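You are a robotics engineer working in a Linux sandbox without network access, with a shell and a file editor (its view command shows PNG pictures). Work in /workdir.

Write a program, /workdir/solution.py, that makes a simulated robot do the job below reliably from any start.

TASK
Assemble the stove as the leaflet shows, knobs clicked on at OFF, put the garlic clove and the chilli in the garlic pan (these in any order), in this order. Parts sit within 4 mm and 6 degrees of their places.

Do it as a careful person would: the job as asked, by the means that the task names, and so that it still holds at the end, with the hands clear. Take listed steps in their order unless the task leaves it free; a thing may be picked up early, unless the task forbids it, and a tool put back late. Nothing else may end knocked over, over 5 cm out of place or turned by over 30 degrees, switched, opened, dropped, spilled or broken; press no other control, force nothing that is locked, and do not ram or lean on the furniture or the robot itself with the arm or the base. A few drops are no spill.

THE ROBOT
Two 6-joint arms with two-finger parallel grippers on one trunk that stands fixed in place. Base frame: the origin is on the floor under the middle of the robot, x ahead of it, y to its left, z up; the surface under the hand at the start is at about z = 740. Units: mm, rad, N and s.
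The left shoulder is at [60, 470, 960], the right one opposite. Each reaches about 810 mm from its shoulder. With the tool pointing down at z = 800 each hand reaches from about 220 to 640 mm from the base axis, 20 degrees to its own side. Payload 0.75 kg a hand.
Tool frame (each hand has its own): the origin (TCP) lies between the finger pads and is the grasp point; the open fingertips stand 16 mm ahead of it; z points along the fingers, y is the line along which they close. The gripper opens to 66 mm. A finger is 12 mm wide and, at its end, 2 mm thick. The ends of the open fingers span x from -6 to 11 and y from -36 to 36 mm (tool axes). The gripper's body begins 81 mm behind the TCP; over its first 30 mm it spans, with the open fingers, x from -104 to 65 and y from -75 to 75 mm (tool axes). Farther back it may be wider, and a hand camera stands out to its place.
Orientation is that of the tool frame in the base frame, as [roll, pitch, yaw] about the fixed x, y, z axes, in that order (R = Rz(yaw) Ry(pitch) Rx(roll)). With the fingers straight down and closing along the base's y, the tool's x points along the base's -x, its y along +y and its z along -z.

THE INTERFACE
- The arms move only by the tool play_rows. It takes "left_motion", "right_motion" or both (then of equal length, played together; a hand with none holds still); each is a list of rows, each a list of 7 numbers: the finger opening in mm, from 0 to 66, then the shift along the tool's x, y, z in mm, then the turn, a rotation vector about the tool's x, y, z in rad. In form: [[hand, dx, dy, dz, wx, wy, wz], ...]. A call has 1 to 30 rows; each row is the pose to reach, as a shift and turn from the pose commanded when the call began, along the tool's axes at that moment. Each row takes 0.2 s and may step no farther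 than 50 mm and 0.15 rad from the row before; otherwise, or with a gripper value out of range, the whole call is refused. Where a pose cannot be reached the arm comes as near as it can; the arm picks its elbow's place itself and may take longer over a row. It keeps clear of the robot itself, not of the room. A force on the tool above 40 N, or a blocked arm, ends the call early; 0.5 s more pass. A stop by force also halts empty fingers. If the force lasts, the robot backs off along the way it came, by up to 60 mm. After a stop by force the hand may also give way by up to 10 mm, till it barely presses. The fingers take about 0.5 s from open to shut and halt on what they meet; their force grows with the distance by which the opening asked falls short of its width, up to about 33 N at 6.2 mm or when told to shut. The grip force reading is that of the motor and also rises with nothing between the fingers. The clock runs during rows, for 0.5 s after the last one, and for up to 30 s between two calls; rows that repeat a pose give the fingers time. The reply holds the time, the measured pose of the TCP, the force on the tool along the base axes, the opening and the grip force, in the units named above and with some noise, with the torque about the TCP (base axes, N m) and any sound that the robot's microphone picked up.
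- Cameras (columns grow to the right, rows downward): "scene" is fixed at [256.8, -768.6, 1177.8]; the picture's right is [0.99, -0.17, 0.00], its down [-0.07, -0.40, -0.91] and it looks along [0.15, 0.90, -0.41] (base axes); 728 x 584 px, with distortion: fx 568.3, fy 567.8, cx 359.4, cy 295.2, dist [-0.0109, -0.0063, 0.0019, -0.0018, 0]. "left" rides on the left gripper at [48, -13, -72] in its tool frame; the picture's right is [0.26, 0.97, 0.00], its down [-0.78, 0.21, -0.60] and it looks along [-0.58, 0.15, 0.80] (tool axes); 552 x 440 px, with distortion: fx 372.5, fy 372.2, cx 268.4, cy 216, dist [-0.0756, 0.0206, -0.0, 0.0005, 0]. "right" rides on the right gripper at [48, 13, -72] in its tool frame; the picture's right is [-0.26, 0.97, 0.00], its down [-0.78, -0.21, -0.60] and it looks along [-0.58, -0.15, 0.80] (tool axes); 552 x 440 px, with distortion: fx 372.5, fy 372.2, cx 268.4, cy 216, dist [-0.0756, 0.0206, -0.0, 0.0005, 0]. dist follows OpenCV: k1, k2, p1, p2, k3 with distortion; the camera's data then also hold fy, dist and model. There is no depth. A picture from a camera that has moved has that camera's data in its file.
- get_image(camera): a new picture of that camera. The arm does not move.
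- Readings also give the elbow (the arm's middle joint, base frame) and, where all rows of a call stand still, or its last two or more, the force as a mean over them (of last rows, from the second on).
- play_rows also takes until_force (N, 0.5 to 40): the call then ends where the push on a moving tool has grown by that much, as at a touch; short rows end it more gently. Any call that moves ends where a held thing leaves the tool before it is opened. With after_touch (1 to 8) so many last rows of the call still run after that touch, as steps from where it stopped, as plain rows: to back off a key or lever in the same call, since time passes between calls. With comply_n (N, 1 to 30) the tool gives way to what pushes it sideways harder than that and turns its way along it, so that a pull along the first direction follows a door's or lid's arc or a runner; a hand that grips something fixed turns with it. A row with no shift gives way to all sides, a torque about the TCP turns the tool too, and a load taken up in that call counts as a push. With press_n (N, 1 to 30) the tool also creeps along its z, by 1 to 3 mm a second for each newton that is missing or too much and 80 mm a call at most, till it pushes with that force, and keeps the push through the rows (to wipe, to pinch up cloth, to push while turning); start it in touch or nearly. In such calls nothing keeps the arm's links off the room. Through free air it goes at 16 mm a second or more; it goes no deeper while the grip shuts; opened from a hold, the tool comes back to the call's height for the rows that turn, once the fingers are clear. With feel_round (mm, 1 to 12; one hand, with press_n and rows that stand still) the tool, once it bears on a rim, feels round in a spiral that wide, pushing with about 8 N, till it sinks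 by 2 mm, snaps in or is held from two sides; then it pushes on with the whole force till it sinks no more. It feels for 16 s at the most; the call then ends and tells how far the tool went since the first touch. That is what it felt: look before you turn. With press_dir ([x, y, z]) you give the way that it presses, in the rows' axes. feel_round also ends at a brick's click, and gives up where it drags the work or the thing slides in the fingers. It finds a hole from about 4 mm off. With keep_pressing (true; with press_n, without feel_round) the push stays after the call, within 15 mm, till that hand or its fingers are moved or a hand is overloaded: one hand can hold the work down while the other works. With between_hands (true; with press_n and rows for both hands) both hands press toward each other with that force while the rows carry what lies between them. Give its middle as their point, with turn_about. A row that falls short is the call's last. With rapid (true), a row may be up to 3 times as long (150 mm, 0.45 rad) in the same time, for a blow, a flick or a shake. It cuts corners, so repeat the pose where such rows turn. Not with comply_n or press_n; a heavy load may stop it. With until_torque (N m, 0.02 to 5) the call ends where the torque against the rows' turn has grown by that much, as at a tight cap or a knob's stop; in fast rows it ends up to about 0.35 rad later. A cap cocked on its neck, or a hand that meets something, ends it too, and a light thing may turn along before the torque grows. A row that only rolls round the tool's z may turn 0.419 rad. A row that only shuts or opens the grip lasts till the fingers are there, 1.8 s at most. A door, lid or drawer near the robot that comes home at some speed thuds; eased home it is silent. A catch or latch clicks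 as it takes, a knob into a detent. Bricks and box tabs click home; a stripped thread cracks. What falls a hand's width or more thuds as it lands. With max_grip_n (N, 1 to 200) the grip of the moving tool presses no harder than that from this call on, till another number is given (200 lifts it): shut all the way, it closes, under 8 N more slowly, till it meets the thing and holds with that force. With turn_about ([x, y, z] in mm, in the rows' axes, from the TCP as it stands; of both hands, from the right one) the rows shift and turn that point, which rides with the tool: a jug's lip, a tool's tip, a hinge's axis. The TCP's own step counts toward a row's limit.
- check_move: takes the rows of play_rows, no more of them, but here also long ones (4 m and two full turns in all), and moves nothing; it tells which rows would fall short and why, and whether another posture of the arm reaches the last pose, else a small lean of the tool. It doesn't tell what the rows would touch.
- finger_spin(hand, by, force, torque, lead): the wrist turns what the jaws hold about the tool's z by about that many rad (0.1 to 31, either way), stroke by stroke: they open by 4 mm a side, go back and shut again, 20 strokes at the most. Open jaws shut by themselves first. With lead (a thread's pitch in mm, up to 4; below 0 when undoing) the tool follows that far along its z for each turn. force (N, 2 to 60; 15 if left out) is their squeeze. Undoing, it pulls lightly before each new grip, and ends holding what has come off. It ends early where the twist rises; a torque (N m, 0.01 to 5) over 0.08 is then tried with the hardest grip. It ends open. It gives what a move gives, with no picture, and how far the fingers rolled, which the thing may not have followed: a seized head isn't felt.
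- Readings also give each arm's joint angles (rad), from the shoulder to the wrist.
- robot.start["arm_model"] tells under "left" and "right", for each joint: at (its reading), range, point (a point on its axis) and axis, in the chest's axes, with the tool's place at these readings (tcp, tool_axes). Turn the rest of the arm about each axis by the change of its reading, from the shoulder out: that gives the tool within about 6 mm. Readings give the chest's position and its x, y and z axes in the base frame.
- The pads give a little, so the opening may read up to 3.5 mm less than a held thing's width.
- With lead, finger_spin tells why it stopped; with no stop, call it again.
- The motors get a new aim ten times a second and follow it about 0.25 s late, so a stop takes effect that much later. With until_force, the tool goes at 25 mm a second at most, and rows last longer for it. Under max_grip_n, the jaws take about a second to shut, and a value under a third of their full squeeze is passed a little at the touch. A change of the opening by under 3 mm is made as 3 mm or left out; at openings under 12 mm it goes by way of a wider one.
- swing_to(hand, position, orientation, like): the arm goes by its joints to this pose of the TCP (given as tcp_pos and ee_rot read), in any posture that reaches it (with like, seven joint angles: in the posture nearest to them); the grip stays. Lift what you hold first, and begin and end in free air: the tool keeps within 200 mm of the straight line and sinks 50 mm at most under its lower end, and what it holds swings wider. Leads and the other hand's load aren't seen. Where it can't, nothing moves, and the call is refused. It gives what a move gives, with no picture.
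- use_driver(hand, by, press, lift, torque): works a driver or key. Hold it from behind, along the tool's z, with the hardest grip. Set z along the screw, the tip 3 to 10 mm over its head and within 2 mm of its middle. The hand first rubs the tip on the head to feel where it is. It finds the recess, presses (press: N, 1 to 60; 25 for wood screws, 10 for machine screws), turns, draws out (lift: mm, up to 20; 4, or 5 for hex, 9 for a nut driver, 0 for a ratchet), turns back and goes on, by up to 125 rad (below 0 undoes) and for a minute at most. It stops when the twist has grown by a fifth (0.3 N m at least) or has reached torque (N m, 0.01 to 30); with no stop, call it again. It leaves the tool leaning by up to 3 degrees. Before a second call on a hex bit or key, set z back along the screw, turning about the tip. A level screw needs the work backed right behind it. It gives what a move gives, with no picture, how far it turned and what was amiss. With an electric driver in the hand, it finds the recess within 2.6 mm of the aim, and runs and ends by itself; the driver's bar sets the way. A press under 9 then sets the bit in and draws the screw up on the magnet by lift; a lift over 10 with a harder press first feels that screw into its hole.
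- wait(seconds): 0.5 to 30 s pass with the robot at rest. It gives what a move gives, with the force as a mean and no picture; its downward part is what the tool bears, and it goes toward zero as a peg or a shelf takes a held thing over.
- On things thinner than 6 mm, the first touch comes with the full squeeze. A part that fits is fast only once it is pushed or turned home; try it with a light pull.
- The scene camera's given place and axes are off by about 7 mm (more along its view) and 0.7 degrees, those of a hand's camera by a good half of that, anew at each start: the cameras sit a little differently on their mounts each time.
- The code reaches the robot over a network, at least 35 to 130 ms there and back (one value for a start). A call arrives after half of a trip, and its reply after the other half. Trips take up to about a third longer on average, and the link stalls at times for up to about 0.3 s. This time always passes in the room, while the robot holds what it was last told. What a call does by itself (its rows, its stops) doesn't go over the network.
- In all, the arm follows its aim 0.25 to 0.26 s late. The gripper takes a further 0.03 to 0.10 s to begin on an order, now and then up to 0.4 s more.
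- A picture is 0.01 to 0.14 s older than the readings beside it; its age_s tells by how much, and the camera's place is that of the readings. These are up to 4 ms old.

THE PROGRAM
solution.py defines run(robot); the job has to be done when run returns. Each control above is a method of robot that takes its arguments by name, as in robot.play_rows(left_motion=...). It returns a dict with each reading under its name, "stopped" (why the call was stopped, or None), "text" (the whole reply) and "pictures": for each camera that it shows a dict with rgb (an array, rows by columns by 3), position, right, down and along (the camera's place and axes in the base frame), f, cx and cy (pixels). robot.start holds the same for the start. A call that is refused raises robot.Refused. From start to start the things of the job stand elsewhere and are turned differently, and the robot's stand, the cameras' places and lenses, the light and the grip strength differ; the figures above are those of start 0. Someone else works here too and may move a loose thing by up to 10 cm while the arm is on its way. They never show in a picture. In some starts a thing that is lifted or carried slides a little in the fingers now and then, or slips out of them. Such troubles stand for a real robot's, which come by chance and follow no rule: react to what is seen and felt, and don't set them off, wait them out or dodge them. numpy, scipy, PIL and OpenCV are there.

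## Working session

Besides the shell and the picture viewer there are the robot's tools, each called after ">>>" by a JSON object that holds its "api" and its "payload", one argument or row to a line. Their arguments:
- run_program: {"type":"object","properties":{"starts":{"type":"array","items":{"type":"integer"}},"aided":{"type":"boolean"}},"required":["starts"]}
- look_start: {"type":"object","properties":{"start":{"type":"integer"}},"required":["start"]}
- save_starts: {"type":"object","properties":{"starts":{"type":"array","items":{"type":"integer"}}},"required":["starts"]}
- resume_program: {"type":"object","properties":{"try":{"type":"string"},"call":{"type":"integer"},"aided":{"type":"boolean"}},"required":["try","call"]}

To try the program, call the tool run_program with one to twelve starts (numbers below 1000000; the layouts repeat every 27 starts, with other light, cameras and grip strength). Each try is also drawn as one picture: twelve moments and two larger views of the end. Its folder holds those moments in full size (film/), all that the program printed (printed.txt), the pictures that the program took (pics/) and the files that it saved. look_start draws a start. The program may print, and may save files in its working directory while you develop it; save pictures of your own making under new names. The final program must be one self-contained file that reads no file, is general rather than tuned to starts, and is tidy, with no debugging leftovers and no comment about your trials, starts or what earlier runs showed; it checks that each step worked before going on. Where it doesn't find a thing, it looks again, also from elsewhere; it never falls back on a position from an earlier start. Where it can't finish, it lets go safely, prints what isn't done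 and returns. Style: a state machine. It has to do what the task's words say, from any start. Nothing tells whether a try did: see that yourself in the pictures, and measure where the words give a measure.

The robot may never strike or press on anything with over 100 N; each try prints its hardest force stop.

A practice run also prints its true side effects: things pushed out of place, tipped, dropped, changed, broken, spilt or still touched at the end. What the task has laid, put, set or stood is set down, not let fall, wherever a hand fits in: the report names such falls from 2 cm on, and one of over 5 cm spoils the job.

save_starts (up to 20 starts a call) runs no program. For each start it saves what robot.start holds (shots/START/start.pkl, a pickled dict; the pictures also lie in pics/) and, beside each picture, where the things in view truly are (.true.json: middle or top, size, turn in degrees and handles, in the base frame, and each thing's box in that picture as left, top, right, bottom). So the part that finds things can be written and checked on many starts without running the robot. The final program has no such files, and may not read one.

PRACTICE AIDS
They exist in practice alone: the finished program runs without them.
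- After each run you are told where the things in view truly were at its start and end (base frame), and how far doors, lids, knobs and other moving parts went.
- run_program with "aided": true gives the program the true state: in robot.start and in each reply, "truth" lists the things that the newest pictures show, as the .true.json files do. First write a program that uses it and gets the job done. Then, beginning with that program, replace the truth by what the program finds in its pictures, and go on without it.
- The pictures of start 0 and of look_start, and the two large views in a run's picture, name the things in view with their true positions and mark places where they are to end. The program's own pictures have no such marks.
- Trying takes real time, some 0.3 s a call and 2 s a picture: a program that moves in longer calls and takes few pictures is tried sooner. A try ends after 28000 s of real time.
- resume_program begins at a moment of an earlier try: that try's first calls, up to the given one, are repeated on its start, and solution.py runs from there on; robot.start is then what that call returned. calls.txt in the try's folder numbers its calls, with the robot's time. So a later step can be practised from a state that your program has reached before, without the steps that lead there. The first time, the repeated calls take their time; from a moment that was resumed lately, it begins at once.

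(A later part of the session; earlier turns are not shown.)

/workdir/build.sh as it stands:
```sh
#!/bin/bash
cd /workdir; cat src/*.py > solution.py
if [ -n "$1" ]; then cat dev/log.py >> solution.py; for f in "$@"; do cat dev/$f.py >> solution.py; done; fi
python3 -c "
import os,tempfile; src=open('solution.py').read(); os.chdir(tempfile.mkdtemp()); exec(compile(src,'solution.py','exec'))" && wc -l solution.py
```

>>> {"api": "resume_program", "payload": {
  "try": "056_start23",
  "call": 456,
  "aided": true
}}

```text
start 23: the program ran to its end; ended at 1035 s after 45 calls; force stops 0; side effects: none; picture: runs/057_start23/film.png
truly, at the start (base frame, mm): table stove body middle [437.0, 345.0, 780.0], turned -86.0 degrees; drip bowl middle [631.0, -35.0, 757.0], turned -92.0 degrees; large burner head middle [335.0, 20.0, 766.0], turned -92.0 degrees; large burner cap middle [432.0, -146.0, 749.0], turned -92.0 degrees; pan support middle [609.0, 730.0, 761.0], turned -90.0 degrees; drip bowl middle [459.0, -29.0, 757.0], turned -92.0 degrees; small burner head middle [667.0, -156.0, 766.0], turned -92.0 degrees; small burner cap middle [333.0, -60.0, 749.0], turned -92.0 degrees; pan support middle [401.0, 730.0, 761.0], turned -90.0 degrees; stirring spoon middle [575.0, -216.0, 757.0], turned -92.0 degrees; garlic pan middle [707.0, 249.0, 770.0], turned 89.0 degrees; stove knob middle [330.0, -135.0, 756.0], turned -67.0 degrees; stove knob middle [328.0, -200.0, 756.0], turned -132.0 degrees; garlic clove middle [502.0, -151.0, 753.0], turned -22.0 degrees; pan top [706.0, 185.0, 744.0], turned 89.0 degrees; chilli middle [588.0, -152.0, 752.0], turned 3.0 degrees
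truly, at the end (base frame, mm): table stove body middle [437.0, 346.0, 780.0], turned -85.0 degrees; drip bowl middle [483.0, 218.0, 805.0], turned -74.0 degrees; large burner cap middle [463.0, 478.0, 827.0], turned -75.0 degrees; pan support middle [609.0, 730.0, 761.0], turned -90.0 degrees; drip bowl middle [463.0, 476.0, 805.0], turned 178.0 degrees; small burner cap middle [483.0, 218.0, 827.0], turned -62.0 degrees; pan support middle [463.0, 477.0, 827.0], turned -175.0 degrees; stirring spoon middle [575.0, -216.0, 757.0], turned -92.0 degrees; garlic pan middle [707.0, 249.0, 770.0], turned 89.0 degrees; stove knob middle [330.0, -135.0, 756.0], turned -67.0 degrees; stove knob middle [328.0, -200.0, 756.0], turned -132.0 degrees; garlic clove middle [502.0, -151.0, 753.0], turned -22.0 degrees; pan top [706.0, 185.0, 744.0], turned 89.0 degrees; chilli middle [587.0, -152.0, 752.0], turned 0.0 degrees; dishcloth middle [414.0, -453.0, 753.0], its own corners [[555.0, -420.0, 741.0], [494.0, -565.0, 741.0], [298.0, -448.0, 741.0], [350.0, -292.0, 741.0]], 41% lying open; grate tray middle [505.0, 730.0, 746.0], turned -90.0 degrees
All done.
```

```bash
cd /workdir && ./build.sh && rm -rf /tmp/src_v43 && cp -r src /tmp/src_v43 && cp solution.py /tmp/solution_v43.py && grep -n -i -E "open\(|pickle|truth|trial|debug|start [0-9]|earlier|TODO|imwrite|np\.load|np\.save" solution.py; python3 -m pyflakes solution.py 2>&1 | head; awk 'length>120' solution.py | wc -l; sed -n 1,40p solution.py; grep -n "#" solution.py | head -40
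```

```text
2037 solution.py
python3.13: No module named pyflakes
0
"""Assembles the two-burner table stove as its leaflet shows and puts garlic and chilli in the pan.

Units are mm and rad. Poses are 4 x 4 matrices; once the stove is found they are given in its frame, whose origin
lies on the floor under its middle, with x toward its back and y toward the large burner.
"""
import copy
import enum
import itertools

import cv2
import numpy as np
from scipy.optimize import least_squares
from scipy.spatial.transform import Rotation


# ---------------------------------------------------------------- geometry

def shift(x=0.0, y=0.0, z=0.0):
    pose = np.eye(4)
    pose[:3, 3] = x, y, z
    return pose


def turn(x=0.0, y=0.0, z=0.0):
    pose = np.eye(4)
    pose[:3, :3] = cv2.Rodrigues(np.array([x, y, z], float))[0]
    return pose


def from_vector(vector):
    """Pose from three shifts and a rotation vector."""
    pose = turn(*vector[3:])
    pose[:3, 3] = vector[:3]
    return pose


def to_vector(pose):
    return np.r_[pose[:3, 3], Rotation.from_matrix(pose[:3, :3]).as_rotvec()]


16:# ---------------------------------------------------------------- geometry
100:# ---------------------------------------------------------------- arm kinematics
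151:# ---------------------------------------------------------------- edge models and their fit to pictures
469:# ---------------------------------------------------------------- the stove body and the hand
535:# ---------------------------------------------------------------- one arm: its calibration, moves and camera
540:    SPREAD = np.r_[0.01, 0.03, 0.03, 0.06, 0.06, 0.06,            # offsets of the joints
541:                   1e-6, 0.001, 0.001, 0.005, 0.005, 1e-6,        # their give under load
542:                   30, 30, 4, 0.004, 0.004, 0.1,                  # the arm's foot
543:                   3.5, 2.5, 4, 0.005, 0.005, 0.005]              # the camera's mount
740:# ---------------------------------------------------------------- the kinds of parts
1069:# ---------------------------------------------------------------- what stands where, and ways round it
1196:# ---------------------------------------------------------------- finding the stove and calibrating the arms on it
1260:# ---------------------------------------------------------------- the leaflet's steps, and who carries what
1512:# ---------------------------------------------------------------- the job
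1557:    # ---- moving and looking
1695:    # ---- handling
1790:    # ---- the states
```

>>> {"api": "run_program", "payload": {
  "starts": [10011,11237,12458,13679,14802,15923,17044,18165,19286,20407,21528,22649]
}}

```text
start 10011: the program ran to its end; ended at 1716 s after 837 calls; force stops 0; side effects: none; picture: runs/058_start10011/film.png
truly, at the start (base frame, mm): table stove body middle [407.0, 200.0, 780.0], turned -92.0 degrees; drip bowl middle [630.0, -194.0, 757.0], turned -93.0 degrees; large burner head middle [336.0, -131.0, 766.0], turned -93.0 degrees; large burner cap middle [428.0, -299.0, 749.0], turned -93.0 degrees; pan support middle [597.0, 580.0, 761.0], turned -92.0 degrees; drip bowl middle [458.0, -184.0, 757.0], turned -93.0 degrees; small burner head middle [663.0, -316.0, 766.0], turned -93.0 degrees; small burner cap middle [331.0, -211.0, 749.0], turned -93.0 degrees; pan support middle [389.0, 586.0, 761.0], turned -92.0 degrees; stirring spoon middle [569.0, -374.0, 757.0], turned -93.0 degrees; garlic pan middle [702.0, 163.0, 770.0], turned -95.0 degrees; stove knob middle [327.0, -286.0, 756.0], turned -68.0 degrees; stove knob middle [323.0, -351.0, 756.0], turned -133.0 degrees; garlic clove middle [498.0, -306.0, 753.0], turned -23.0 degrees; pan top [708.0, 227.0, 744.0], turned -95.0 degrees; chilli middle [584.0, -310.0, 752.0], turned 2.0 degrees
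truly, at the end (base frame, mm): table stove body middle [407.0, 200.0, 780.0], turned -92.0 degrees; drip bowl middle [447.0, 327.0, 805.0], turned -14.0 degrees; large burner cap middle [448.0, 329.0, 827.0], turned -19.0 degrees; pan support middle [438.0, 67.0, 827.0], turned 178.0 degrees; drip bowl middle [439.0, 71.0, 805.0], turned -122.0 degrees; small burner head middle [438.0, 69.0, 807.0], turned -32.0 degrees; small burner cap middle [438.0, 68.0, 827.0], turned -62.0 degrees; pan support middle [447.0, 328.0, 827.0], turned -92.0 degrees; stirring spoon middle [409.0, 200.0, 816.0], turned -91.0 degrees; garlic pan middle [399.0, 16.0, 874.0], turned -126.0 degrees; stove knob middle [308.0, 334.0, 823.0], turned -92.0 degrees; stove knob middle [298.0, 74.0, 823.0], turned -92.0 degrees; garlic clove middle [430.0, 108.0, 856.0], turned 24.0 degrees; pan top [437.0, 68.0, 848.0], turned -126.0 degrees; chilli middle [424.0, 56.0, 856.0], turned -45.0 degrees; dishcloth middle [414.0, -603.0, 753.0], its own corners [[555.0, -570.0, 741.0], [494.0, -715.0, 741.0], [298.0, -598.0, 741.0], [350.0, -442.0, 741.0]], 41% lying open
All done.

start 11237: the program ran to its end; ended at 1639 s after 808 calls; force stops 0; side effects: none; picture: runs/058_start11237/film.png
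truly, at the start (base frame, mm): table stove body middle [450.0, 289.0, 780.0], turned -87.0 degrees; drip bowl middle [630.0, -75.0, 757.0], turned -90.0 degrees; large burner head middle [333.0, -30.0, 766.0], turned -90.0 degrees; large burner cap middle [435.0, -192.0, 749.0], turned -90.0 degrees; pan support middle [606.0, 682.0, 761.0], turned -90.0 degrees; drip bowl middle [458.0, -75.0, 757.0], turned -90.0 degrees; small burner head middle [670.0, -195.0, 766.0], turned -90.0 degrees; small burner cap middle [333.0, -110.0, 749.0], turned -90.0 degrees; pan support middle [398.0, 682.0, 761.0], turned -90.0 degrees; stirring spoon middle [581.0, -258.0, 757.0], turned -90.0 degrees; garlic pan middle [707.0, 223.0, 770.0], turned -90.0 degrees; stove knob middle [333.0, -185.0, 756.0], turned -65.0 degrees; stove knob middle [333.0, -250.0, 756.0], turned -130.0 degrees; garlic clove middle [506.0, -195.0, 753.0], turned -20.0 degrees; pan top [708.0, 287.0, 744.0], turned -90.0 degrees; chilli middle [591.0, -194.0, 752.0], turned 5.0 degrees
truly, at the end (base frame, mm): table stove body middle [450.0, 289.0, 780.0], turned -87.0 degrees; drip bowl middle [492.0, 163.0, 805.0], turned -74.0 degrees; pan support middle [492.0, 162.0, 827.0], turned -177.0 degrees; drip bowl middle [478.0, 421.0, 805.0], turned -45.0 degrees; pan support middle [478.0, 422.0, 827.0], turned -87.0 degrees; stirring spoon middle [451.0, 290.0, 816.0], turned -87.0 degrees; garlic pan middle [458.0, 107.0, 874.0], turned -119.0 degrees; stove knob middle [340.0, 414.0, 823.0], turned -87.0 degrees; stove knob middle [352.0, 155.0, 823.0], turned -87.0 degrees; garlic clove middle [480.0, 180.0, 857.0], turned 53.0 degrees; pan top [490.0, 163.0, 848.0], turned -119.0 degrees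; chilli middle [493.0, 147.0, 855.0], turned -11.0 degrees; dishcloth middle [414.0, -503.0, 753.0], its own corners [[555.0, -470.0, 741.0], [494.0, -615.0, 741.0], [298.0, -498.0, 741.0], [350.0, -342.0, 741.0]], 41% lying open; grate tray middle [502.0, 682.0, 746.0], turned -90.0 degrees; burner parts tray middle [505.0, -140.0, 746.0], turned -90.0 degrees
All done.

start 12458: the program ran to its end; ended at 1308 s after 676 calls; force stops 0; side effects: none; picture: runs/058_start12458/film.png
truly, at the start (base frame, mm): table stove body middle [429.0, 275.0, 780.0], turned -91.0 degrees; drip bowl middle [630.0, -75.0, 757.0], turned -90.0 degrees; large burner head middle [333.0, -30.0, 766.0], turned -90.0 degrees; large burner cap middle [435.0, -192.0, 749.0], turned -90.0 degrees; pan support middle [611.0, 653.0, 761.0], turned -92.0 degrees; drip bowl middle [458.0, -75.0, 757.0], turned -90.0 degrees; small burner head middle [670.0, -195.0, 766.0], turned -90.0 degrees; small burner cap middle [333.0, -110.0, 749.0], turned -90.0 degrees; pan support middle [403.0, 661.0, 761.0], turned -92.0 degrees; stirring spoon middle [581.0, -258.0, 757.0], turned -90.0 degrees; garlic pan middle [708.0, 214.0, 770.0], turned -91.0 degrees; stove knob middle [333.0, -185.0, 756.0], turned -65.0 degrees; stove knob middle [333.0, -250.0, 756.0], turned -130.0 degrees; garlic clove middle [506.0, -195.0, 753.0], turned -20.0 degrees; pan top [709.0, 278.0, 744.0], turned -91.0 degrees; chilli middle [591.0, -194.0, 752.0], turned 5.0 degrees
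truly, at the end (base frame, mm): table stove body middle [429.0, 275.0, 780.0], turned -91.0 degrees; drip bowl middle [463.0, 147.0, 805.0], turned -73.0 degrees; large burner head middle [466.0, 405.0, 807.0], turned -30.0 degrees; large burner cap middle [467.0, 405.0, 827.0], turned -166.0 degrees; pan support middle [464.0, 144.0, 827.0], turned 179.0 degrees; drip bowl middle [466.0, 404.0, 805.0], turned -46.0 degrees; small burner head middle [462.0, 145.0, 807.0], turned -28.0 degrees; small burner cap middle [462.0, 145.0, 827.0], turned -59.0 degrees; pan support middle [466.0, 405.0, 827.0], turned -91.0 degrees; stirring spoon middle [430.0, 275.0, 816.0], turned -90.0 degrees; garlic pan middle [426.0, 92.0, 874.0], turned -126.0 degrees; stove knob middle [327.0, 406.0, 823.0], turned -91.0 degrees; stove knob middle [323.0, 146.0, 823.0], turned -91.0 degrees; garlic clove middle [460.0, 164.0, 857.0], turned 21.0 degrees; pan top [464.0, 143.0, 848.0], turned -126.0 degrees; chilli middle [459.0, 125.0, 856.0], turned -14.0 degrees
All done.

start 13679: the program ran to its end; ended at 1823 s after 928 calls; force stops 0; side effects: none; picture: runs/058_start13679/film.png
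truly, at the start (base frame, mm): table stove body middle [442.0, 302.0, 780.0], turned -89.0 degrees; drip bowl middle [633.0, -95.0, 757.0], turned -93.0 degrees; large burner head middle [339.0, -35.0, 766.0], turned -93.0 degrees; large burner cap middle [432.0, -202.0, 749.0], turned -93.0 degrees; pan support middle [606.0, 685.0, 761.0], turned -92.0 degrees; drip bowl middle [461.0, -86.0, 757.0], turned -93.0 degrees; small burner head middle [667.0, -217.0, 766.0], turned -93.0 degrees; small burner cap middle [334.0, -115.0, 749.0], turned -93.0 degrees; pan support middle [399.0, 693.0, 761.0], turned -92.0 degrees; stirring spoon middle [574.0, -275.0, 757.0], turned -93.0 degrees; garlic pan middle [705.0, 242.0, 770.0], turned -91.0 degrees; stove knob middle [331.0, -190.0, 756.0], turned -68.0 degrees; stove knob middle [327.0, -255.0, 756.0], turned -133.0 degrees; garlic clove middle [503.0, -208.0, 753.0], turned -23.0 degrees; pan top [705.0, 306.0, 744.0], turned -91.0 degrees; chilli middle [588.0, -211.0, 752.0], turned 2.0 degrees
truly, at the end (base frame, mm): table stove body middle [443.0, 301.0, 780.0], turned -89.0 degrees; drip bowl middle [478.0, 174.0, 805.0], turned -70.0 degrees; large burner head middle [476.0, 431.0, 807.0], turned -36.0 degrees; large burner cap middle [476.0, 430.0, 827.0], turned 177.0 degrees; pan support middle [477.0, 179.0, 831.0], turned -177.0 degrees; drip bowl middle [477.0, 430.0, 805.0], turned -50.0 degrees; small burner head middle [480.0, 171.0, 807.0], turned -36.0 degrees; small burner cap middle [479.0, 171.0, 827.0], turned -61.0 degrees; pan support middle [477.0, 432.0, 827.0], turned -89.0 degrees; stirring spoon middle [443.0, 301.0, 816.0], turned -88.0 degrees; garlic pan middle [443.0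, 119.0, 875.0], turned -126.0 degrees; stove knob middle [337.0, 429.0, 823.0], turned -89.0 degrees; stove knob middle [341.0, 169.0, 823.0], turned -89.0 degrees; garlic clove middle [471.0, 189.0, 862.0], turned 36.0 degrees; pan top [480.0, 172.0, 852.0], turned -126.0 degrees; chilli middle [480.0, 150.0, 858.0], turned 166.0 degrees
All done.

start 14802: the program ran to its end; ended at 1441 s after 741 calls; force stops 0; side effects: none; picture: runs/058_start14802/film.png
truly, at the start (base frame, mm): table stove body middle [386.0, 251.0, 780.0], turned -89.0 degrees; drip bowl middle [580.0, -125.0, 757.0], turned -90.0 degrees; large burner head middle [283.0, -80.0, 766.0], turned -90.0 degrees; large burner cap middle [385.0, -242.0, 749.0], turned -90.0 degrees; pan support middle [553.0, 615.0, 761.0], turned 88.0 degrees; drip bowl middle [408.0, -125.0, 757.0], turned -90.0 degrees; small burner head middle [620.0, -245.0, 766.0], turned -90.0 degrees; small burner cap middle [283.0, -160.0, 749.0], turned -90.0 degrees; pan support middle [351.0, 630.0, 761.0], turned -90.0 degrees; stirring spoon middle [531.0, -308.0, 757.0], turned -90.0 degrees; garlic pan middle [659.0, 187.0, 770.0], turned -93.0 degrees; stove knob middle [283.0, -235.0, 756.0], turned -65.0 degrees; stove knob middle [283.0, -300.0, 756.0], turned -130.0 degrees; garlic clove middle [456.0, -245.0, 753.0], turned -20.0 degrees; pan top [663.0, 250.0, 744.0], turned -93.0 degrees; chilli middle [541.0, -244.0, 752.0], turned 5.0 degrees
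truly, at the end (base frame, mm): table stove body middle [386.0, 251.0, 780.0], turned -89.0 degrees; drip bowl middle [423.0, 124.0, 805.0], turned -61.0 degrees; large burner head middle [419.0, 382.0, 807.0], turned -44.0 degrees; large burner cap middle [419.0, 381.0, 827.0], turned -15.0 degrees; pan support middle [424.0, 120.0, 827.0], turned 1.0 degrees; drip bowl middle [420.0, 379.0, 805.0], turned -31.0 degrees; small burner head middle [422.0, 122.0, 807.0], turned -31.0 degrees; small burner cap middle [422.0, 122.0, 827.0], turned -62.0 degrees; pan support middle [419.0, 381.0, 827.0], turned -89.0 degrees; stirring spoon middle [386.0, 250.0, 816.0], turned -89.0 degrees; garlic pan middle [385.0, 69.0, 874.0], turned -127.0 degrees; stove knob middle [280.0, 379.0, 823.0], turned -89.0 degrees; stove knob middle [283.0, 120.0, 823.0], turned -90.0 degrees; garlic clove middle [423.0, 141.0, 857.0], turned 7.0 degrees; pan top [423.0, 120.0, 848.0], turned -127.0 degrees; chilli middle [414.0, 102.0, 856.0], turned -28.0 degrees
All done.

start 15923: the program ran to its end; ended at 1374 s after 705 calls; force stops 0; side effects: none; picture: runs/058_start15923/film.png
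truly, at the start (base frame, mm): table stove body middle [404.0, 174.0, 780.0], turned -91.0 degrees; drip bowl middle [577.0, -190.0, 757.0], turned -92.0 degrees; large burner head middle [281.0, -137.0, 766.0], turned -92.0 degrees; large burner cap middle [379.0, -302.0, 749.0], turned -92.0 degrees; pan support middle [559.0, 580.0, 761.0], turned -90.0 degrees; drip bowl middle [405.0, -186.0, 757.0], turned -92.0 degrees; small burner head middle [614.0, -311.0, 766.0], turned -92.0 degrees; small burner cap middle [279.0, -217.0, 749.0], turned -92.0 degrees; pan support middle [351.0, 580.0, 761.0], turned -90.0 degrees; stirring spoon middle [523.0, -372.0, 757.0], turned -92.0 degrees; garlic pan middle [663.0, 113.0, 770.0], turned -93.0 degrees; stove knob middle [277.0, -292.0, 756.0], turned -67.0 degrees; stove knob middle [275.0, -357.0, 756.0], turned -132.0 degrees; garlic clove middle [449.0, -307.0, 753.0], turned -22.0 degrees; pan top [666.0, 177.0, 744.0], turned -93.0 degrees; chilli middle [535.0, -308.0, 752.0], turned 3.0 degrees
truly, at the end (base frame, mm): table stove body middle [404.0, 174.0, 780.0], turned -91.0 degrees; drip bowl middle [437.0, 45.0, 805.0], turned -59.0 degrees; pan support middle [443.0, 303.0, 827.0], turned -91.0 degrees; drip bowl middle [443.0, 301.0, 805.0], turned -48.0 degrees; small burner head middle [435.0, 44.0, 807.0], turned -46.0 degrees; pan support middle [437.0, 44.0, 827.0], turned 179.0 degrees; stirring spoon middle [402.0, 175.0, 816.0], turned -91.0 degrees; garlic pan middle [398.0, -11.0, 874.0], turned -126.0 degrees; stove knob middle [303.0, 307.0, 823.0], turned -92.0 degrees; stove knob middle [297.0, 47.0, 823.0], turned -92.0 degrees; garlic clove middle [403.0, 52.0, 857.0],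 turned -91.0 degrees; pan top [436.0, 41.0, 848.0], turned -126.0 degrees; chilli middle [444.0, 29.0, 856.0], turned 29.0 degrees; dishcloth middle [364.0, -603.0, 753.0], its own corners [[505.0, -570.0, 741.0], [444.0, -715.0, 741.0], [248.0, -598.0, 741.0], [300.0, -442.0, 741.0]], 41% lying open; grate tray middle [455.0, 580.0, 746.0], turned -90.0 degrees; burner parts tray middle [450.0, -252.0, 746.0], turned -92.0 degrees
All done.

start 17044: the program ran to its end; ended at 1654 s after 854 calls; force stops 0; side effects: none; picture: runs/058_start17044/film.png
truly, at the start (base frame, mm): table stove body middle [411.0, 294.0, 780.0], turned -95.0 degrees; drip bowl middle [631.0, -91.0, 757.0], turned -94.0 degrees; large burner head middle [338.0, -25.0, 766.0], turned -94.0 degrees; large burner cap middle [428.0, -194.0, 749.0], turned -94.0 degrees; pan support middle [609.0, 678.0, 761.0], turned -91.0 degrees; drip bowl middle [459.0, -79.0, 757.0], turned -94.0 degrees; small burner head middle [662.0, -214.0, 766.0], turned -94.0 degrees; small burner cap middle [332.0, -105.0, 749.0], turned -94.0 degrees; pan support middle [401.0, 681.0, 761.0], turned -91.0 degrees; stirring spoon middle [568.0, -270.0, 757.0], turned -94.0 degrees; garlic pan middle [714.0, 210.0, 770.0], turned -89.0 degrees; stove knob middle [327.0, -180.0, 756.0], turned -69.0 degrees; stove knob middle [322.0, -244.0, 756.0], turned -134.0 degrees; garlic clove middle [498.0, -202.0, 753.0], turned -24.0 degrees; pan top [713.0, 274.0, 744.0], turned -89.0 degrees; chilli middle [583.0, -207.0, 752.0], turned 1.0 degrees
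truly, at the end (base frame, mm): table stove body middle [411.0, 294.0, 780.0], turned -95.0 degrees; drip bowl middle [458.0, 419.0, 805.0], turned -18.0 degrees; large burner cap middle [456.0, 420.0, 827.0], turned -18.0 degrees; pan support middle [436.0, 162.0, 827.0], turned -95.0 degrees; drip bowl middle [437.0, 164.0, 805.0], turned -19.0 degrees; small burner head middle [436.0, 162.0, 807.0], turned -33.0 degrees; small burner cap middle [436.0, 161.0, 827.0], turned -62.0 degrees; pan support middle [458.0, 420.0, 827.0], turned -95.0 degrees; stirring spoon middle [411.0, 294.0, 816.0], turned -94.0 degrees; garlic pan middle [393.0, 113.0, 874.0], turned -132.0 degrees; stove knob middle [318.0, 433.0, 823.0], turned -95.0 degrees; stove knob middle [297.0, 173.0, 823.0], turned -95.0 degrees; garlic clove middle [428.0, 181.0, 857.0], turned 30.0 degrees; pan top [436.0, 161.0, 848.0], turned -132.0 degrees; chilli middle [454.0, 155.0, 856.0], turned 71.0 degrees; dishcloth middle [414.0, -503.0, 753.0], its own corners [[555.0, -470.0, 741.0], [494.0, -615.0, 741.0], [298.0, -498.0, 741.0], [350.0, -342.0, 741.0]], 41% lying open
All done.

start 18165: the program ran to its end; ended at 1386 s after 708 calls; force stops 0; side effects: none; picture: runs/058_start18165/film.png
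truly, at the start (base frame, mm): table stove body middle [407.0, 200.0, 780.0], turned -92.0 degrees; drip bowl middle [630.0, -194.0, 757.0], turned -93.0 degrees; large burner head middle [336.0, -131.0, 766.0], turned -93.0 degrees; large burner cap middle [428.0, -299.0, 749.0], turned -93.0 degrees; pan support middle [597.0, 581.0, 761.0], turned -92.0 degrees; drip bowl middle [458.0, -184.0, 757.0], turned -93.0 degrees; small burner head middle [663.0, -316.0, 766.0], turned -93.0 degrees; small burner cap middle [331.0, -211.0, 749.0], turned -93.0 degrees; pan support middle [389.0, 586.0, 761.0], turned -92.0 degrees; stirring spoon middle [570.0, -374.0, 757.0], turned -93.0 degrees; garlic pan middle [702.0, 163.0, 770.0], turned -95.0 degrees; stove knob middle [327.0, -286.0, 756.0], turned -68.0 degrees; stove knob middle [323.0, -351.0, 756.0], turned -133.0 degrees; garlic clove middle [499.0, -306.0, 753.0], turned -23.0 degrees; pan top [708.0, 227.0, 744.0], turned -95.0 degrees; chilli middle [584.0, -310.0, 752.0], turned 2.0 degrees
truly, at the end (base frame, mm): table stove body middle [407.0, 200.0, 780.0], turned -92.0 degrees; drip bowl middle [446.0, 327.0, 805.0], turned -16.0 degrees; large burner head middle [448.0, 329.0, 807.0], turned -33.0 degrees; large burner cap middle [448.0, 329.0, 827.0], turned -19.0 degrees; pan support middle [438.0, 68.0, 827.0], turned 178.0 degrees; drip bowl middle [438.0, 71.0, 805.0], turned -123.0 degrees; small burner head middle [437.0, 69.0, 807.0], turned -32.0 degrees; small burner cap middle [437.0, 68.0, 827.0], turned -63.0 degrees; pan support middle [447.0, 329.0, 827.0], turned -92.0 degrees; stirring spoon middle [409.0, 201.0, 816.0], turned -92.0 degrees; garlic pan middle [400.0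, 19.0, 874.0], turned -126.0 degrees; stove knob middle [308.0, 334.0, 823.0], turned -92.0 degrees; stove knob middle [298.0, 74.0, 823.0], turned -92.0 degrees; garlic clove middle [441.0, 89.0, 857.0], turned 19.0 degrees; pan top [438.0, 71.0, 848.0], turned -126.0 degrees; chilli middle [421.0, 102.0, 855.0], turned 7.0 degrees
All done.

start 19286: the program ran to its end; ended at 1443 s after 741 calls; force stops 0; side effects: none; picture: runs/058_start19286/film.png
truly, at the start (base frame, mm): table stove body middle [415.0, 280.0, 780.0], turned -88.0 degrees; drip bowl middle [631.0, -79.0, 757.0], turned -91.0 degrees; large burner head middle [335.0, -28.0, 766.0], turned -91.0 degrees; large burner cap middle [434.0, -192.0, 749.0], turned -91.0 degrees; pan support middle [608.0, 659.0, 761.0], turned -91.0 degrees; drip bowl middle [459.0, -75.0, 757.0], turned -91.0 degrees; small burner head middle [668.0, -200.0, 766.0], turned -91.0 degrees; small burner cap middle [333.0, -108.0, 749.0], turned -91.0 degrees; pan support middle [400.0, 661.0, 761.0], turned -91.0 degrees; stirring spoon middle [578.0, -261.0, 757.0], turned -91.0 degrees; garlic pan middle [706.0, 204.0, 770.0], turned -89.0 degrees; stove knob middle [332.0, -183.0, 756.0], turned -66.0 degrees; stove knob middle [330.0, -248.0, 756.0], turned -131.0 degrees; garlic clove middle [504.0, -196.0, 753.0], turned -21.0 degrees; pan top [705.0, 268.0, 744.0], turned -89.0 degrees; chilli middle [589.0, -197.0, 752.0], turned 4.0 degrees
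truly, at the end (base frame, mm): table stove body middle [415.0, 280.0, 780.0], turned -88.0 degrees; large burner head middle [447.0, 411.0, 807.0], turned -47.0 degrees; large burner cap middle [448.0, 411.0, 827.0], turned -166.0 degrees; pan support middle [454.0, 150.0, 827.0], turned -178.0 degrees; drip bowl middle [447.0, 410.0, 805.0], turned -46.0 degrees; pan support middle [446.0, 411.0, 827.0], turned -88.0 degrees; stirring spoon middle [418.0, 279.0, 816.0], turned -88.0 degrees; garlic pan middle [418.0, 98.0, 874.0], turned -124.0 degrees; stove knob middle [308.0, 407.0, 823.0], turned -89.0 degrees; stove knob middle [315.0, 147.0, 823.0], turned -88.0 degrees; garlic clove middle [449.0, 172.0, 857.0], turned 22.0 degrees; pan top [453.0, 151.0, 848.0], turned -124.0 degrees; chilli middle [456.0, 140.0, 856.0], turned -14.0 degrees; dishcloth middle [414.0, -503.0, 753.0], its own corners [[555.0, -470.0, 741.0], [494.0, -615.0, 741.0], [298.0, -498.0, 741.0], [350.0, -342.0, 741.0]], 41% lying open; grate tray middle [504.0, 660.0, 746.0], turned -91.0 degrees; burner parts tray middle [505.0, -141.0, 746.0], turned -91.0 degrees
All done.

start 20407: the program ran to its end; ended at 1543 s after 796 calls; force stops 1, the hardest at 48 N; side effects: none; picture: runs/058_start20407/film.png
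truly, at the start (base frame, mm): table stove body middle [411.0, 298.0, 780.0], turned -87.0 degrees; drip bowl middle [630.0, -75.0, 757.0], turned -90.0 degrees; large burner head middle [333.0, -30.0, 766.0], turned -90.0 degrees; large burner cap middle [435.0, -192.0, 749.0], turned -90.0 degrees; pan support middle [609.0, 680.0, 761.0], turned -90.0 degrees; drip bowl middle [458.0, -75.0, 757.0], turned -90.0 degrees; small burner head middle [670.0, -195.0, 766.0], turned -90.0 degrees; small burner cap middle [333.0, -110.0, 749.0], turned -90.0 degrees; pan support middle [401.0, 680.0, 761.0], turned -90.0 degrees; stirring spoon middle [581.0, -258.0, 757.0], turned -90.0 degrees; garlic pan middle [710.0, 226.0, 770.0], turned -90.0 degrees; stove knob middle [333.0, -185.0, 756.0], turned -65.0 degrees; stove knob middle [333.0, -250.0, 756.0], turned -130.0 degrees; garlic clove middle [506.0, -195.0, 753.0], turned -20.0 degrees; pan top [710.0, 290.0, 744.0], turned -90.0 degrees; chilli middle [591.0, -193.0, 752.0], turned 5.0 degrees
truly, at the end (base frame, mm): table stove body middle [411.0, 298.0, 780.0], turned -87.0 degrees; drip bowl middle [454.0, 172.0, 805.0], turned -75.0 degrees; large burner head middle [439.0, 430.0, 807.0], turned -31.0 degrees; large burner cap middle [439.0, 430.0, 827.0], turned -167.0 degrees; pan support middle [455.0, 169.0, 827.0], turned -177.0 degrees; drip bowl middle [440.0, 428.0, 805.0], turned -48.0 degrees; small burner head middle [453.0, 171.0, 807.0], turned -28.0 degrees; pan support middle [439.0, 430.0, 827.0], turned -87.0 degrees; stirring spoon middle [412.0, 297.0, 816.0], turned -86.0 degrees; garlic pan middle [418.0, 117.0, 874.0], turned -123.0 degrees; stove knob middle [299.0,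 422.0, 823.0], turned -87.0 degrees; stove knob middle [315.0, 162.0, 823.0], turned -86.0 degrees; garlic clove middle [447.0, 189.0, 857.0], turned 22.0 degrees; pan top [453.0, 171.0, 848.0], turned -123.0 degrees; chilli middle [447.0, 151.0, 856.0], turned -24.0 degrees; dishcloth middle [414.0, -503.0, 753.0], its own corners [[555.0, -469.0, 741.0], [495.0, -614.0, 741.0], [299.0, -498.0, 741.0], [350.0, -342.0, 741.0]], 41% lying open
All done.

start 21528: the program ran to its end; ended at 1564 s after 779 calls; force stops 0; side effects: none; picture: runs/058_start21528/film.png
truly, at the start (base frame, mm): table stove body middle [443.0, 282.0, 780.0], turned -86.0 degrees; drip bowl middle [627.0, -75.0, 757.0], turned -89.0 degrees; large burner head middle [330.0, -33.0, 766.0], turned -89.0 degrees; large burner cap middle [434.0, -194.0, 749.0], turned -89.0 degrees; pan support middle [604.0, 684.0, 761.0], turned -88.0 degrees; drip bowl middle [455.0, -77.0, 757.0], turned -89.0 degrees; small burner head middle [669.0, -195.0, 766.0], turned -89.0 degrees; small burner cap middle [331.0, -113.0, 749.0], turned -89.0 degrees; pan support middle [396.0, 675.0, 761.0], turned -88.0 degrees; stirring spoon middle [580.0, -259.0, 757.0], turned -89.0 degrees; garlic pan middle [710.0, 226.0, 770.0], turned -90.0 degrees; stove knob middle [332.0, -188.0, 756.0], turned -64.0 degrees; stove knob middle [332.0, -253.0, 756.0], turned -129.0 degrees; garlic clove middle [504.0, -196.0, 753.0], turned -19.0 degrees; pan top [710.0, 290.0, 744.0], turned -90.0 degrees; chilli middle [589.0, -194.0, 752.0], turned 6.0 degrees
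truly, at the end (base frame, mm): table stove body middle [443.0, 282.0, 780.0], turned -86.0 degrees; drip bowl middle [489.0, 157.0, 805.0], turned -74.0 degrees; large burner head middle [469.0, 415.0, 807.0], turned -44.0 degrees; large burner cap middle [469.0, 414.0, 827.0], turned -29.0 degrees; pan support middle [490.0, 155.0, 827.0], turned -176.0 degrees; drip bowl middle [468.0, 412.0, 805.0], turned -45.0 degrees; small burner head middle [488.0, 156.0, 807.0], turned -27.0 degrees; small burner cap middle [488.0, 156.0, 827.0], turned -177.0 degrees; pan support middle [469.0, 415.0, 827.0], turned -86.0 degrees; stirring spoon middle [443.0, 282.0, 816.0], turned -85.0 degrees; garlic pan middle [454.0, 101.0, 874.0], turned -122.0 degrees; stove knob middle [330.0, 404.0, 823.0], turned -86.0 degrees; stove knob middle [349.0, 144.0, 823.0], turned -86.0 degrees; garlic clove middle [483.0, 175.0, 857.0], turned 21.0 degrees; pan top [488.0, 155.0, 848.0], turned -122.0 degrees; chilli middle [481.0, 137.0, 856.0], turned -24.0 degrees
All done.

start 22649: the program ran to its end; ended at 1442 s after 711 calls; force stops 0; side effects: none; picture: runs/058_start22649/film.png
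truly, at the start (base frame, mm): table stove body middle [437.0, 345.0, 780.0], turned -86.0 degrees; drip bowl middle [631.0, -35.0, 757.0], turned -92.0 degrees; large burner head middle [335.0, 20.0, 766.0], turned -92.0 degrees; large burner cap middle [432.0, -145.0, 749.0], turned -92.0 degrees; pan support middle [609.0, 730.0, 761.0], turned -90.0 degrees; drip bowl middle [459.0, -29.0, 757.0], turned -92.0 degrees; small burner head middle [667.0, -156.0, 766.0], turned -92.0 degrees; small burner cap middle [333.0, -60.0, 749.0], turned -92.0 degrees; pan support middle [401.0, 730.0, 761.0], turned -90.0 degrees; stirring spoon middle [575.0, -216.0, 757.0], turned -92.0 degrees; garlic pan middle [707.0, 249.0, 770.0], turned 89.0 degrees; stove knob middle [330.0, -135.0, 756.0], turned -67.0 degrees; stove knob middle [328.0, -200.0, 756.0], turned -132.0 degrees; garlic clove middle [502.0, -151.0, 753.0], turned -22.0 degrees; pan top [706.0, 185.0, 744.0], turned 89.0 degrees; chilli middle [588.0, -152.0, 752.0], turned 3.0 degrees
truly, at the end (base frame, mm): table stove body middle [437.0, 345.0, 780.0], turned -86.0 degrees; drip bowl middle [482.0, 220.0, 805.0], turned -30.0 degrees; large burner head middle [462.0, 478.0, 807.0], turned -32.0 degrees; large burner cap middle [463.0, 478.0, 827.0], turned -52.0 degrees; pan support middle [483.0, 217.0, 827.0], turned -175.0 degrees; drip bowl middle [461.0, 475.0, 805.0], turned 179.0 degrees; small burner head middle [482.0, 218.0, 807.0], turned -46.0 degrees; small burner cap middle [483.0, 218.0, 827.0], turned -62.0 degrees; pan support middle [461.0, 477.0, 827.0], turned -86.0 degrees; stirring spoon middle [437.0, 345.0, 816.0], turned -85.0 degrees; garlic pan middle [448.0,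 161.0, 874.0], turned -120.0 degrees; stove knob middle [343.0, 207.0, 823.0], turned -85.0 degrees; stove knob middle [323.0, 466.0, 823.0], turned -86.0 degrees; garlic clove middle [483.0, 239.0, 856.0], turned 0.0 degrees; pan top [481.0, 216.0, 848.0], turned -120.0 degrees; chilli middle [480.0, 199.0, 855.0], turned -10.0 degrees
All done.
```

```bash
cd /workdir && cat /tmp/refit.py; cat /tmp/sheet.py; ls runs/058_start13679
```

```text
import numpy as np,re
rng=np.random.default_rng(0)
D={}
ns={}
exec(open('/tmp/end40.py').read().split('for s,(')[0],ns); D.update(ns['D'])
D.update({
324:((429,287,-89),dict(bowl=[(468,159),(463,415)],head=[(462,417),(466,157)],knob=[(323,415),(327,155)],pan=[(468,156)])),
325:((411,182,-94),dict(bowl=[(439,53),(454,307)],head=[(454,310),(438,50)],knob=[(299,59),(315,319)],pan=[(437,51)])),
326:((367,240,-90),dict(bowl=[(399,112),(403,367)],head=[(402,109)],knob=[(264,370),(262,110)],pan=[(401,108)])),
1001:((367,240,-90),dict(bowl=[(402,112),(404,367)],head=[(401,109)],knob=[(264,370),(262,110)],pan=[(401,109)])),
2002:((464,279,-91),dict(bowl=[(499,150),(501,407)],head=[(501,408),(497,148)],knob=[(361,410),(358,150)],pan=[(497,148)])),
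3003:((385,251,-89),dict(bowl=[(422,124),(419,380)],head=[(419,382),(423,121)],knob=[(280,380),(283,120)],pan=[(422,122)])),
4004:((415,281,-88),dict(bowl=[(455,154),(448,409)],head=[(447,411),(454,152)],knob=[(308,407),(315,147)],pan=[(454,151)])),
5005:((408,325,-91),dict(bowl=[(445,454)],head=[(444,455)],knob=[(302,196),(305,456)],pan=[(439,194)])),
6006:((359,227,-91),dict(bowl=[(396,354),(394,99)],head=[(393,96)],knob=[(257,358),(254,98)],pan=[(395,97)])),
7007:((409,279,-91),dict(bowl=[(444,150),(447,406)],head=[(445,408),(442,148)],knob=[(306,410),(303,150)],pan=[(440,148)])),
8008:((409,231,-89),dict(bowl=[(446,104),(442,359)],head=[(446,101)],knob=[(303,360),(307,100)],pan=[(446,102)])),
9009:((373,140,-84),dict(bowl=[(421,17),(394,271)],head=[(394,273),(421,14)],knob=[(256,258),(283,0)],pan=[(422,14)])),
})
N=200000
for s,((x,y,a),P) in D.items():
    X=x+rng.uniform(-.5,.5,N);Y=y+rng.uniform(-.5,.5,N);T=np.radians(a+90+rng.uniform(-.5,.5,N))
    c,sn=np.cos(T),np.sin(T)
    def loc(p,jit=True):
        px=p[0]+rng.uniform(-.5,.5,N)-X;py=p[1]+rng.uniform(-.5,.5,N)-Y
        return c*px+sn*py,-sn*px+c*py
    w=np.ones(N)
    for p in P.get('knob',[]):
        u,v=loc(p); w*=np.exp(-((u+104)**2+(abs(v)-130)**2)/(2*.2**2))
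    for p in P.get('head',[]):
        u,v=loc(p); w*=np.exp(-((u-35)**2+(abs(v)-130)**2)/(2*.6**2))
    w/=w.sum(); o=[]
    for k in('bowl','pan'):
        for p in P[k]:
            u,v=loc(p); du,dv=u-35,v-130*np.sign(v); d=np.hypot(du,dv); m=(w*d).sum()
            o.append('%s %s (%.1f,%.1f) %.1f±%.1f'%(k,'L' if v[0]>0 else 'S',(w*du).sum(),(w*dv).sum(),m,np.sqrt((w*(d-m)**2).sum())))
    print(s,' | '.join(o))
import sys,glob
from PIL import Image, ImageDraw
out,d,a,b=sys.argv[1],sys.argv[2],int(sys.argv[3]),int(sys.argv[4])
fs=sorted(glob.glob(d+'/pics/*.png'),key=lambda f:int(f.split('/')[-1].split('_')[0]))[a:b]
W,H,C=int(sys.argv[5]) if len(sys.argv)>5 else 200,0,0
H=W*440//552; C=2000//W
im=Image.new('RGB',(W*C,H*((len(fs)+C-1)//C)))
for i,f in enumerate(fs):
    p=Image.open(f).convert('RGB').resize((W,H))
    ImageDraw.Draw(p).text((3,3),f.split('/')[-1][:-4],fill=(0,255,255))
    im.paste(p,(i%C*W,i//C*H))
im.save(out); print(len(fs))
calls.txt
film
film.png
pics
printed.txt
solution.py
```

View /workdir/runs/058_start13679/film.png

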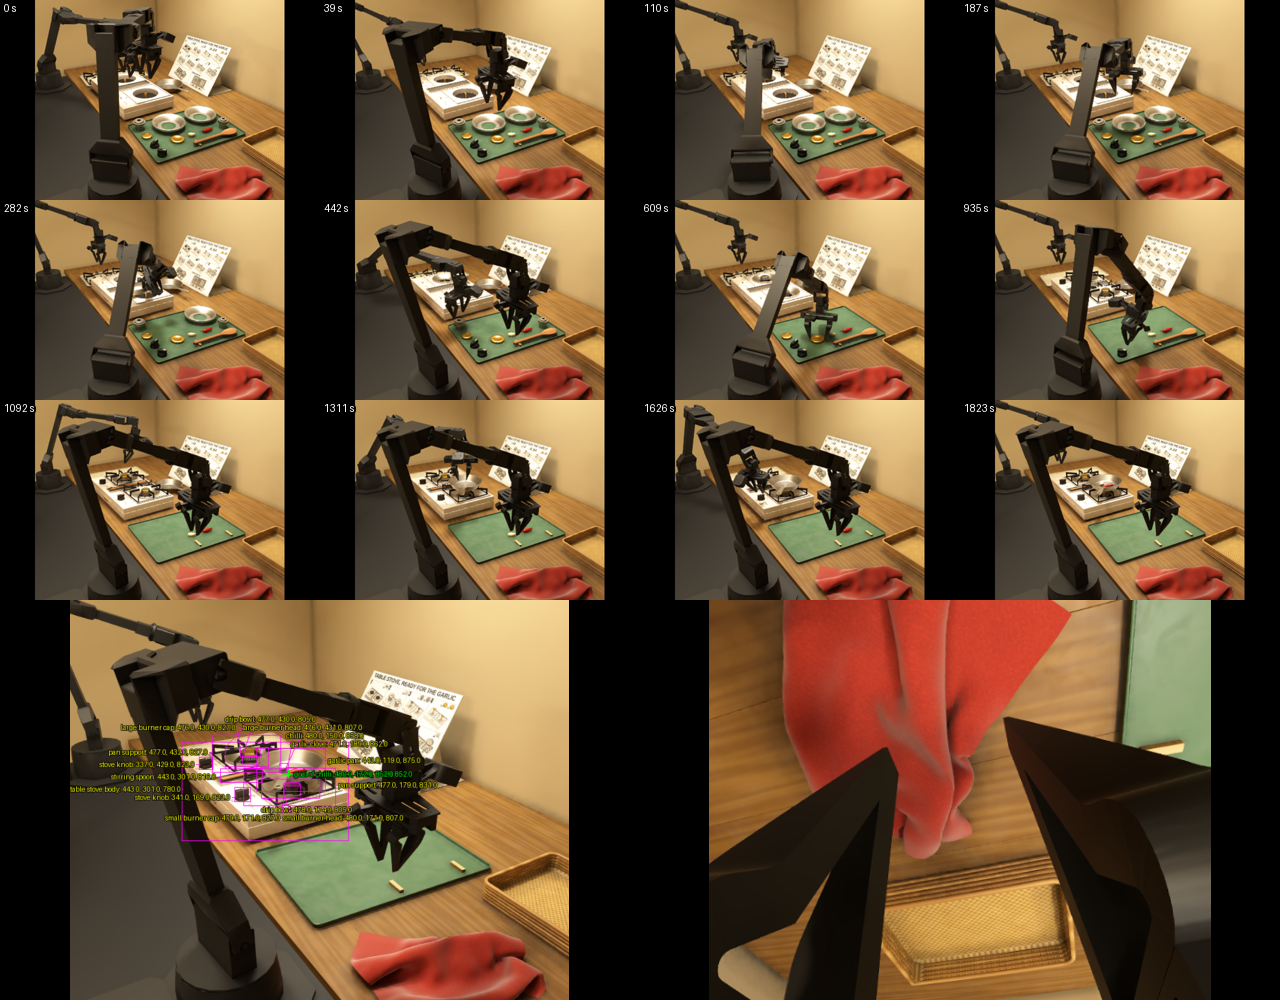

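```bash
cd /workdir && ls runs/058_start13679/pics/*.png | wc -l; awk '$4=="get_image"{n++; print n,$1,$2}' runs/058_start13679/calls.txt | awk '$3>1080' | tr '\n' ';'; head -3 runs/058_start13679/calls.txt; N=$(ls runs/058_start13679/pics/*.png | wc -l); python3 /tmp/sheet.py /tmp/s.png runs/058_start13679 $((N-70)) $N 200
```

```text
205
107 554 1092.6;108 556 1096.4;109 558 1101.3;110 560 1105.2;111 562 1108.9;112 564 1112.6;113 566 1116.1;114 572 1125.5;115 576 1130.1;116 588 1145.5;117 590 1148.0;118 592 1181.8;119 599 1195.1;120 604 1202.3;121 615 1220.3;122 617 1223.7;123 619 1227.0;124 621 1230.9;125 623 1234.5;126 625 1238.2;127 627 1242.2;128 629 1245.4;129 631 1248.8;130 633 1252.7;131 635 1256.3;132 637 1260.1;133 648 1285.4;134 650 1288.8;135 652 1292.1;136 654 1295.9;137 656 1299.6;138 658 1303.2;139 669 1325.5;140 671 1328.6;141 673 1331.6;142 675 1335.5;143 677 1339.2;144 679 1342.9;145 688 1362.3;146 690 1365.6;147 692 1368.9;148 694 1372.7;149 696 1376.4;150 698 1380.0;151 712 1404.1;152 714 1407.4;153 716 1410.9;154 718 1414.7;155 720 1418.4;156 722 1422.1;157 724 1429.7;158 731 1439.5;159 736 1445.6;160 746 1461.7;161 748 1465.0;162 750 1468.5;163 752 1472.3;164 754 1476.0;165 756 1479.6;166 769 1502.1;167 771 1505.4;168 773 1509.0;169 775 1512.8;170 777 1516.5;171 779 1520.2;172 790 1543.1;173 792 1546.3;174 794 1550.1;175 796 1553.9;176 798 1557.4;177 800 1560.0;178 802 1562.6;179 804 1565.7;180 807 1579.3;181 818 1598.6;182 834 1626.9;183 841 1640.2;184 853 1659.5;185 855 1661.3;186 858 1671.4;187 860 1675.2;188 862 1684.0;189 864 1687.8;190 866 1693.2;191 869 1713.2;192 878 1733.9;193 890 1760.0;194 900 1779.4;195 913 1797.2;196 915 1800.3;197 917 1804.2;198 919 1807.7;199 921 1810.3;200 923 1812.9;201 925 1816.0;202 927 1819.1;1 0.8 s swing_to
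2 1.7 s swing_to
3 3.7 s play_rows
70
```

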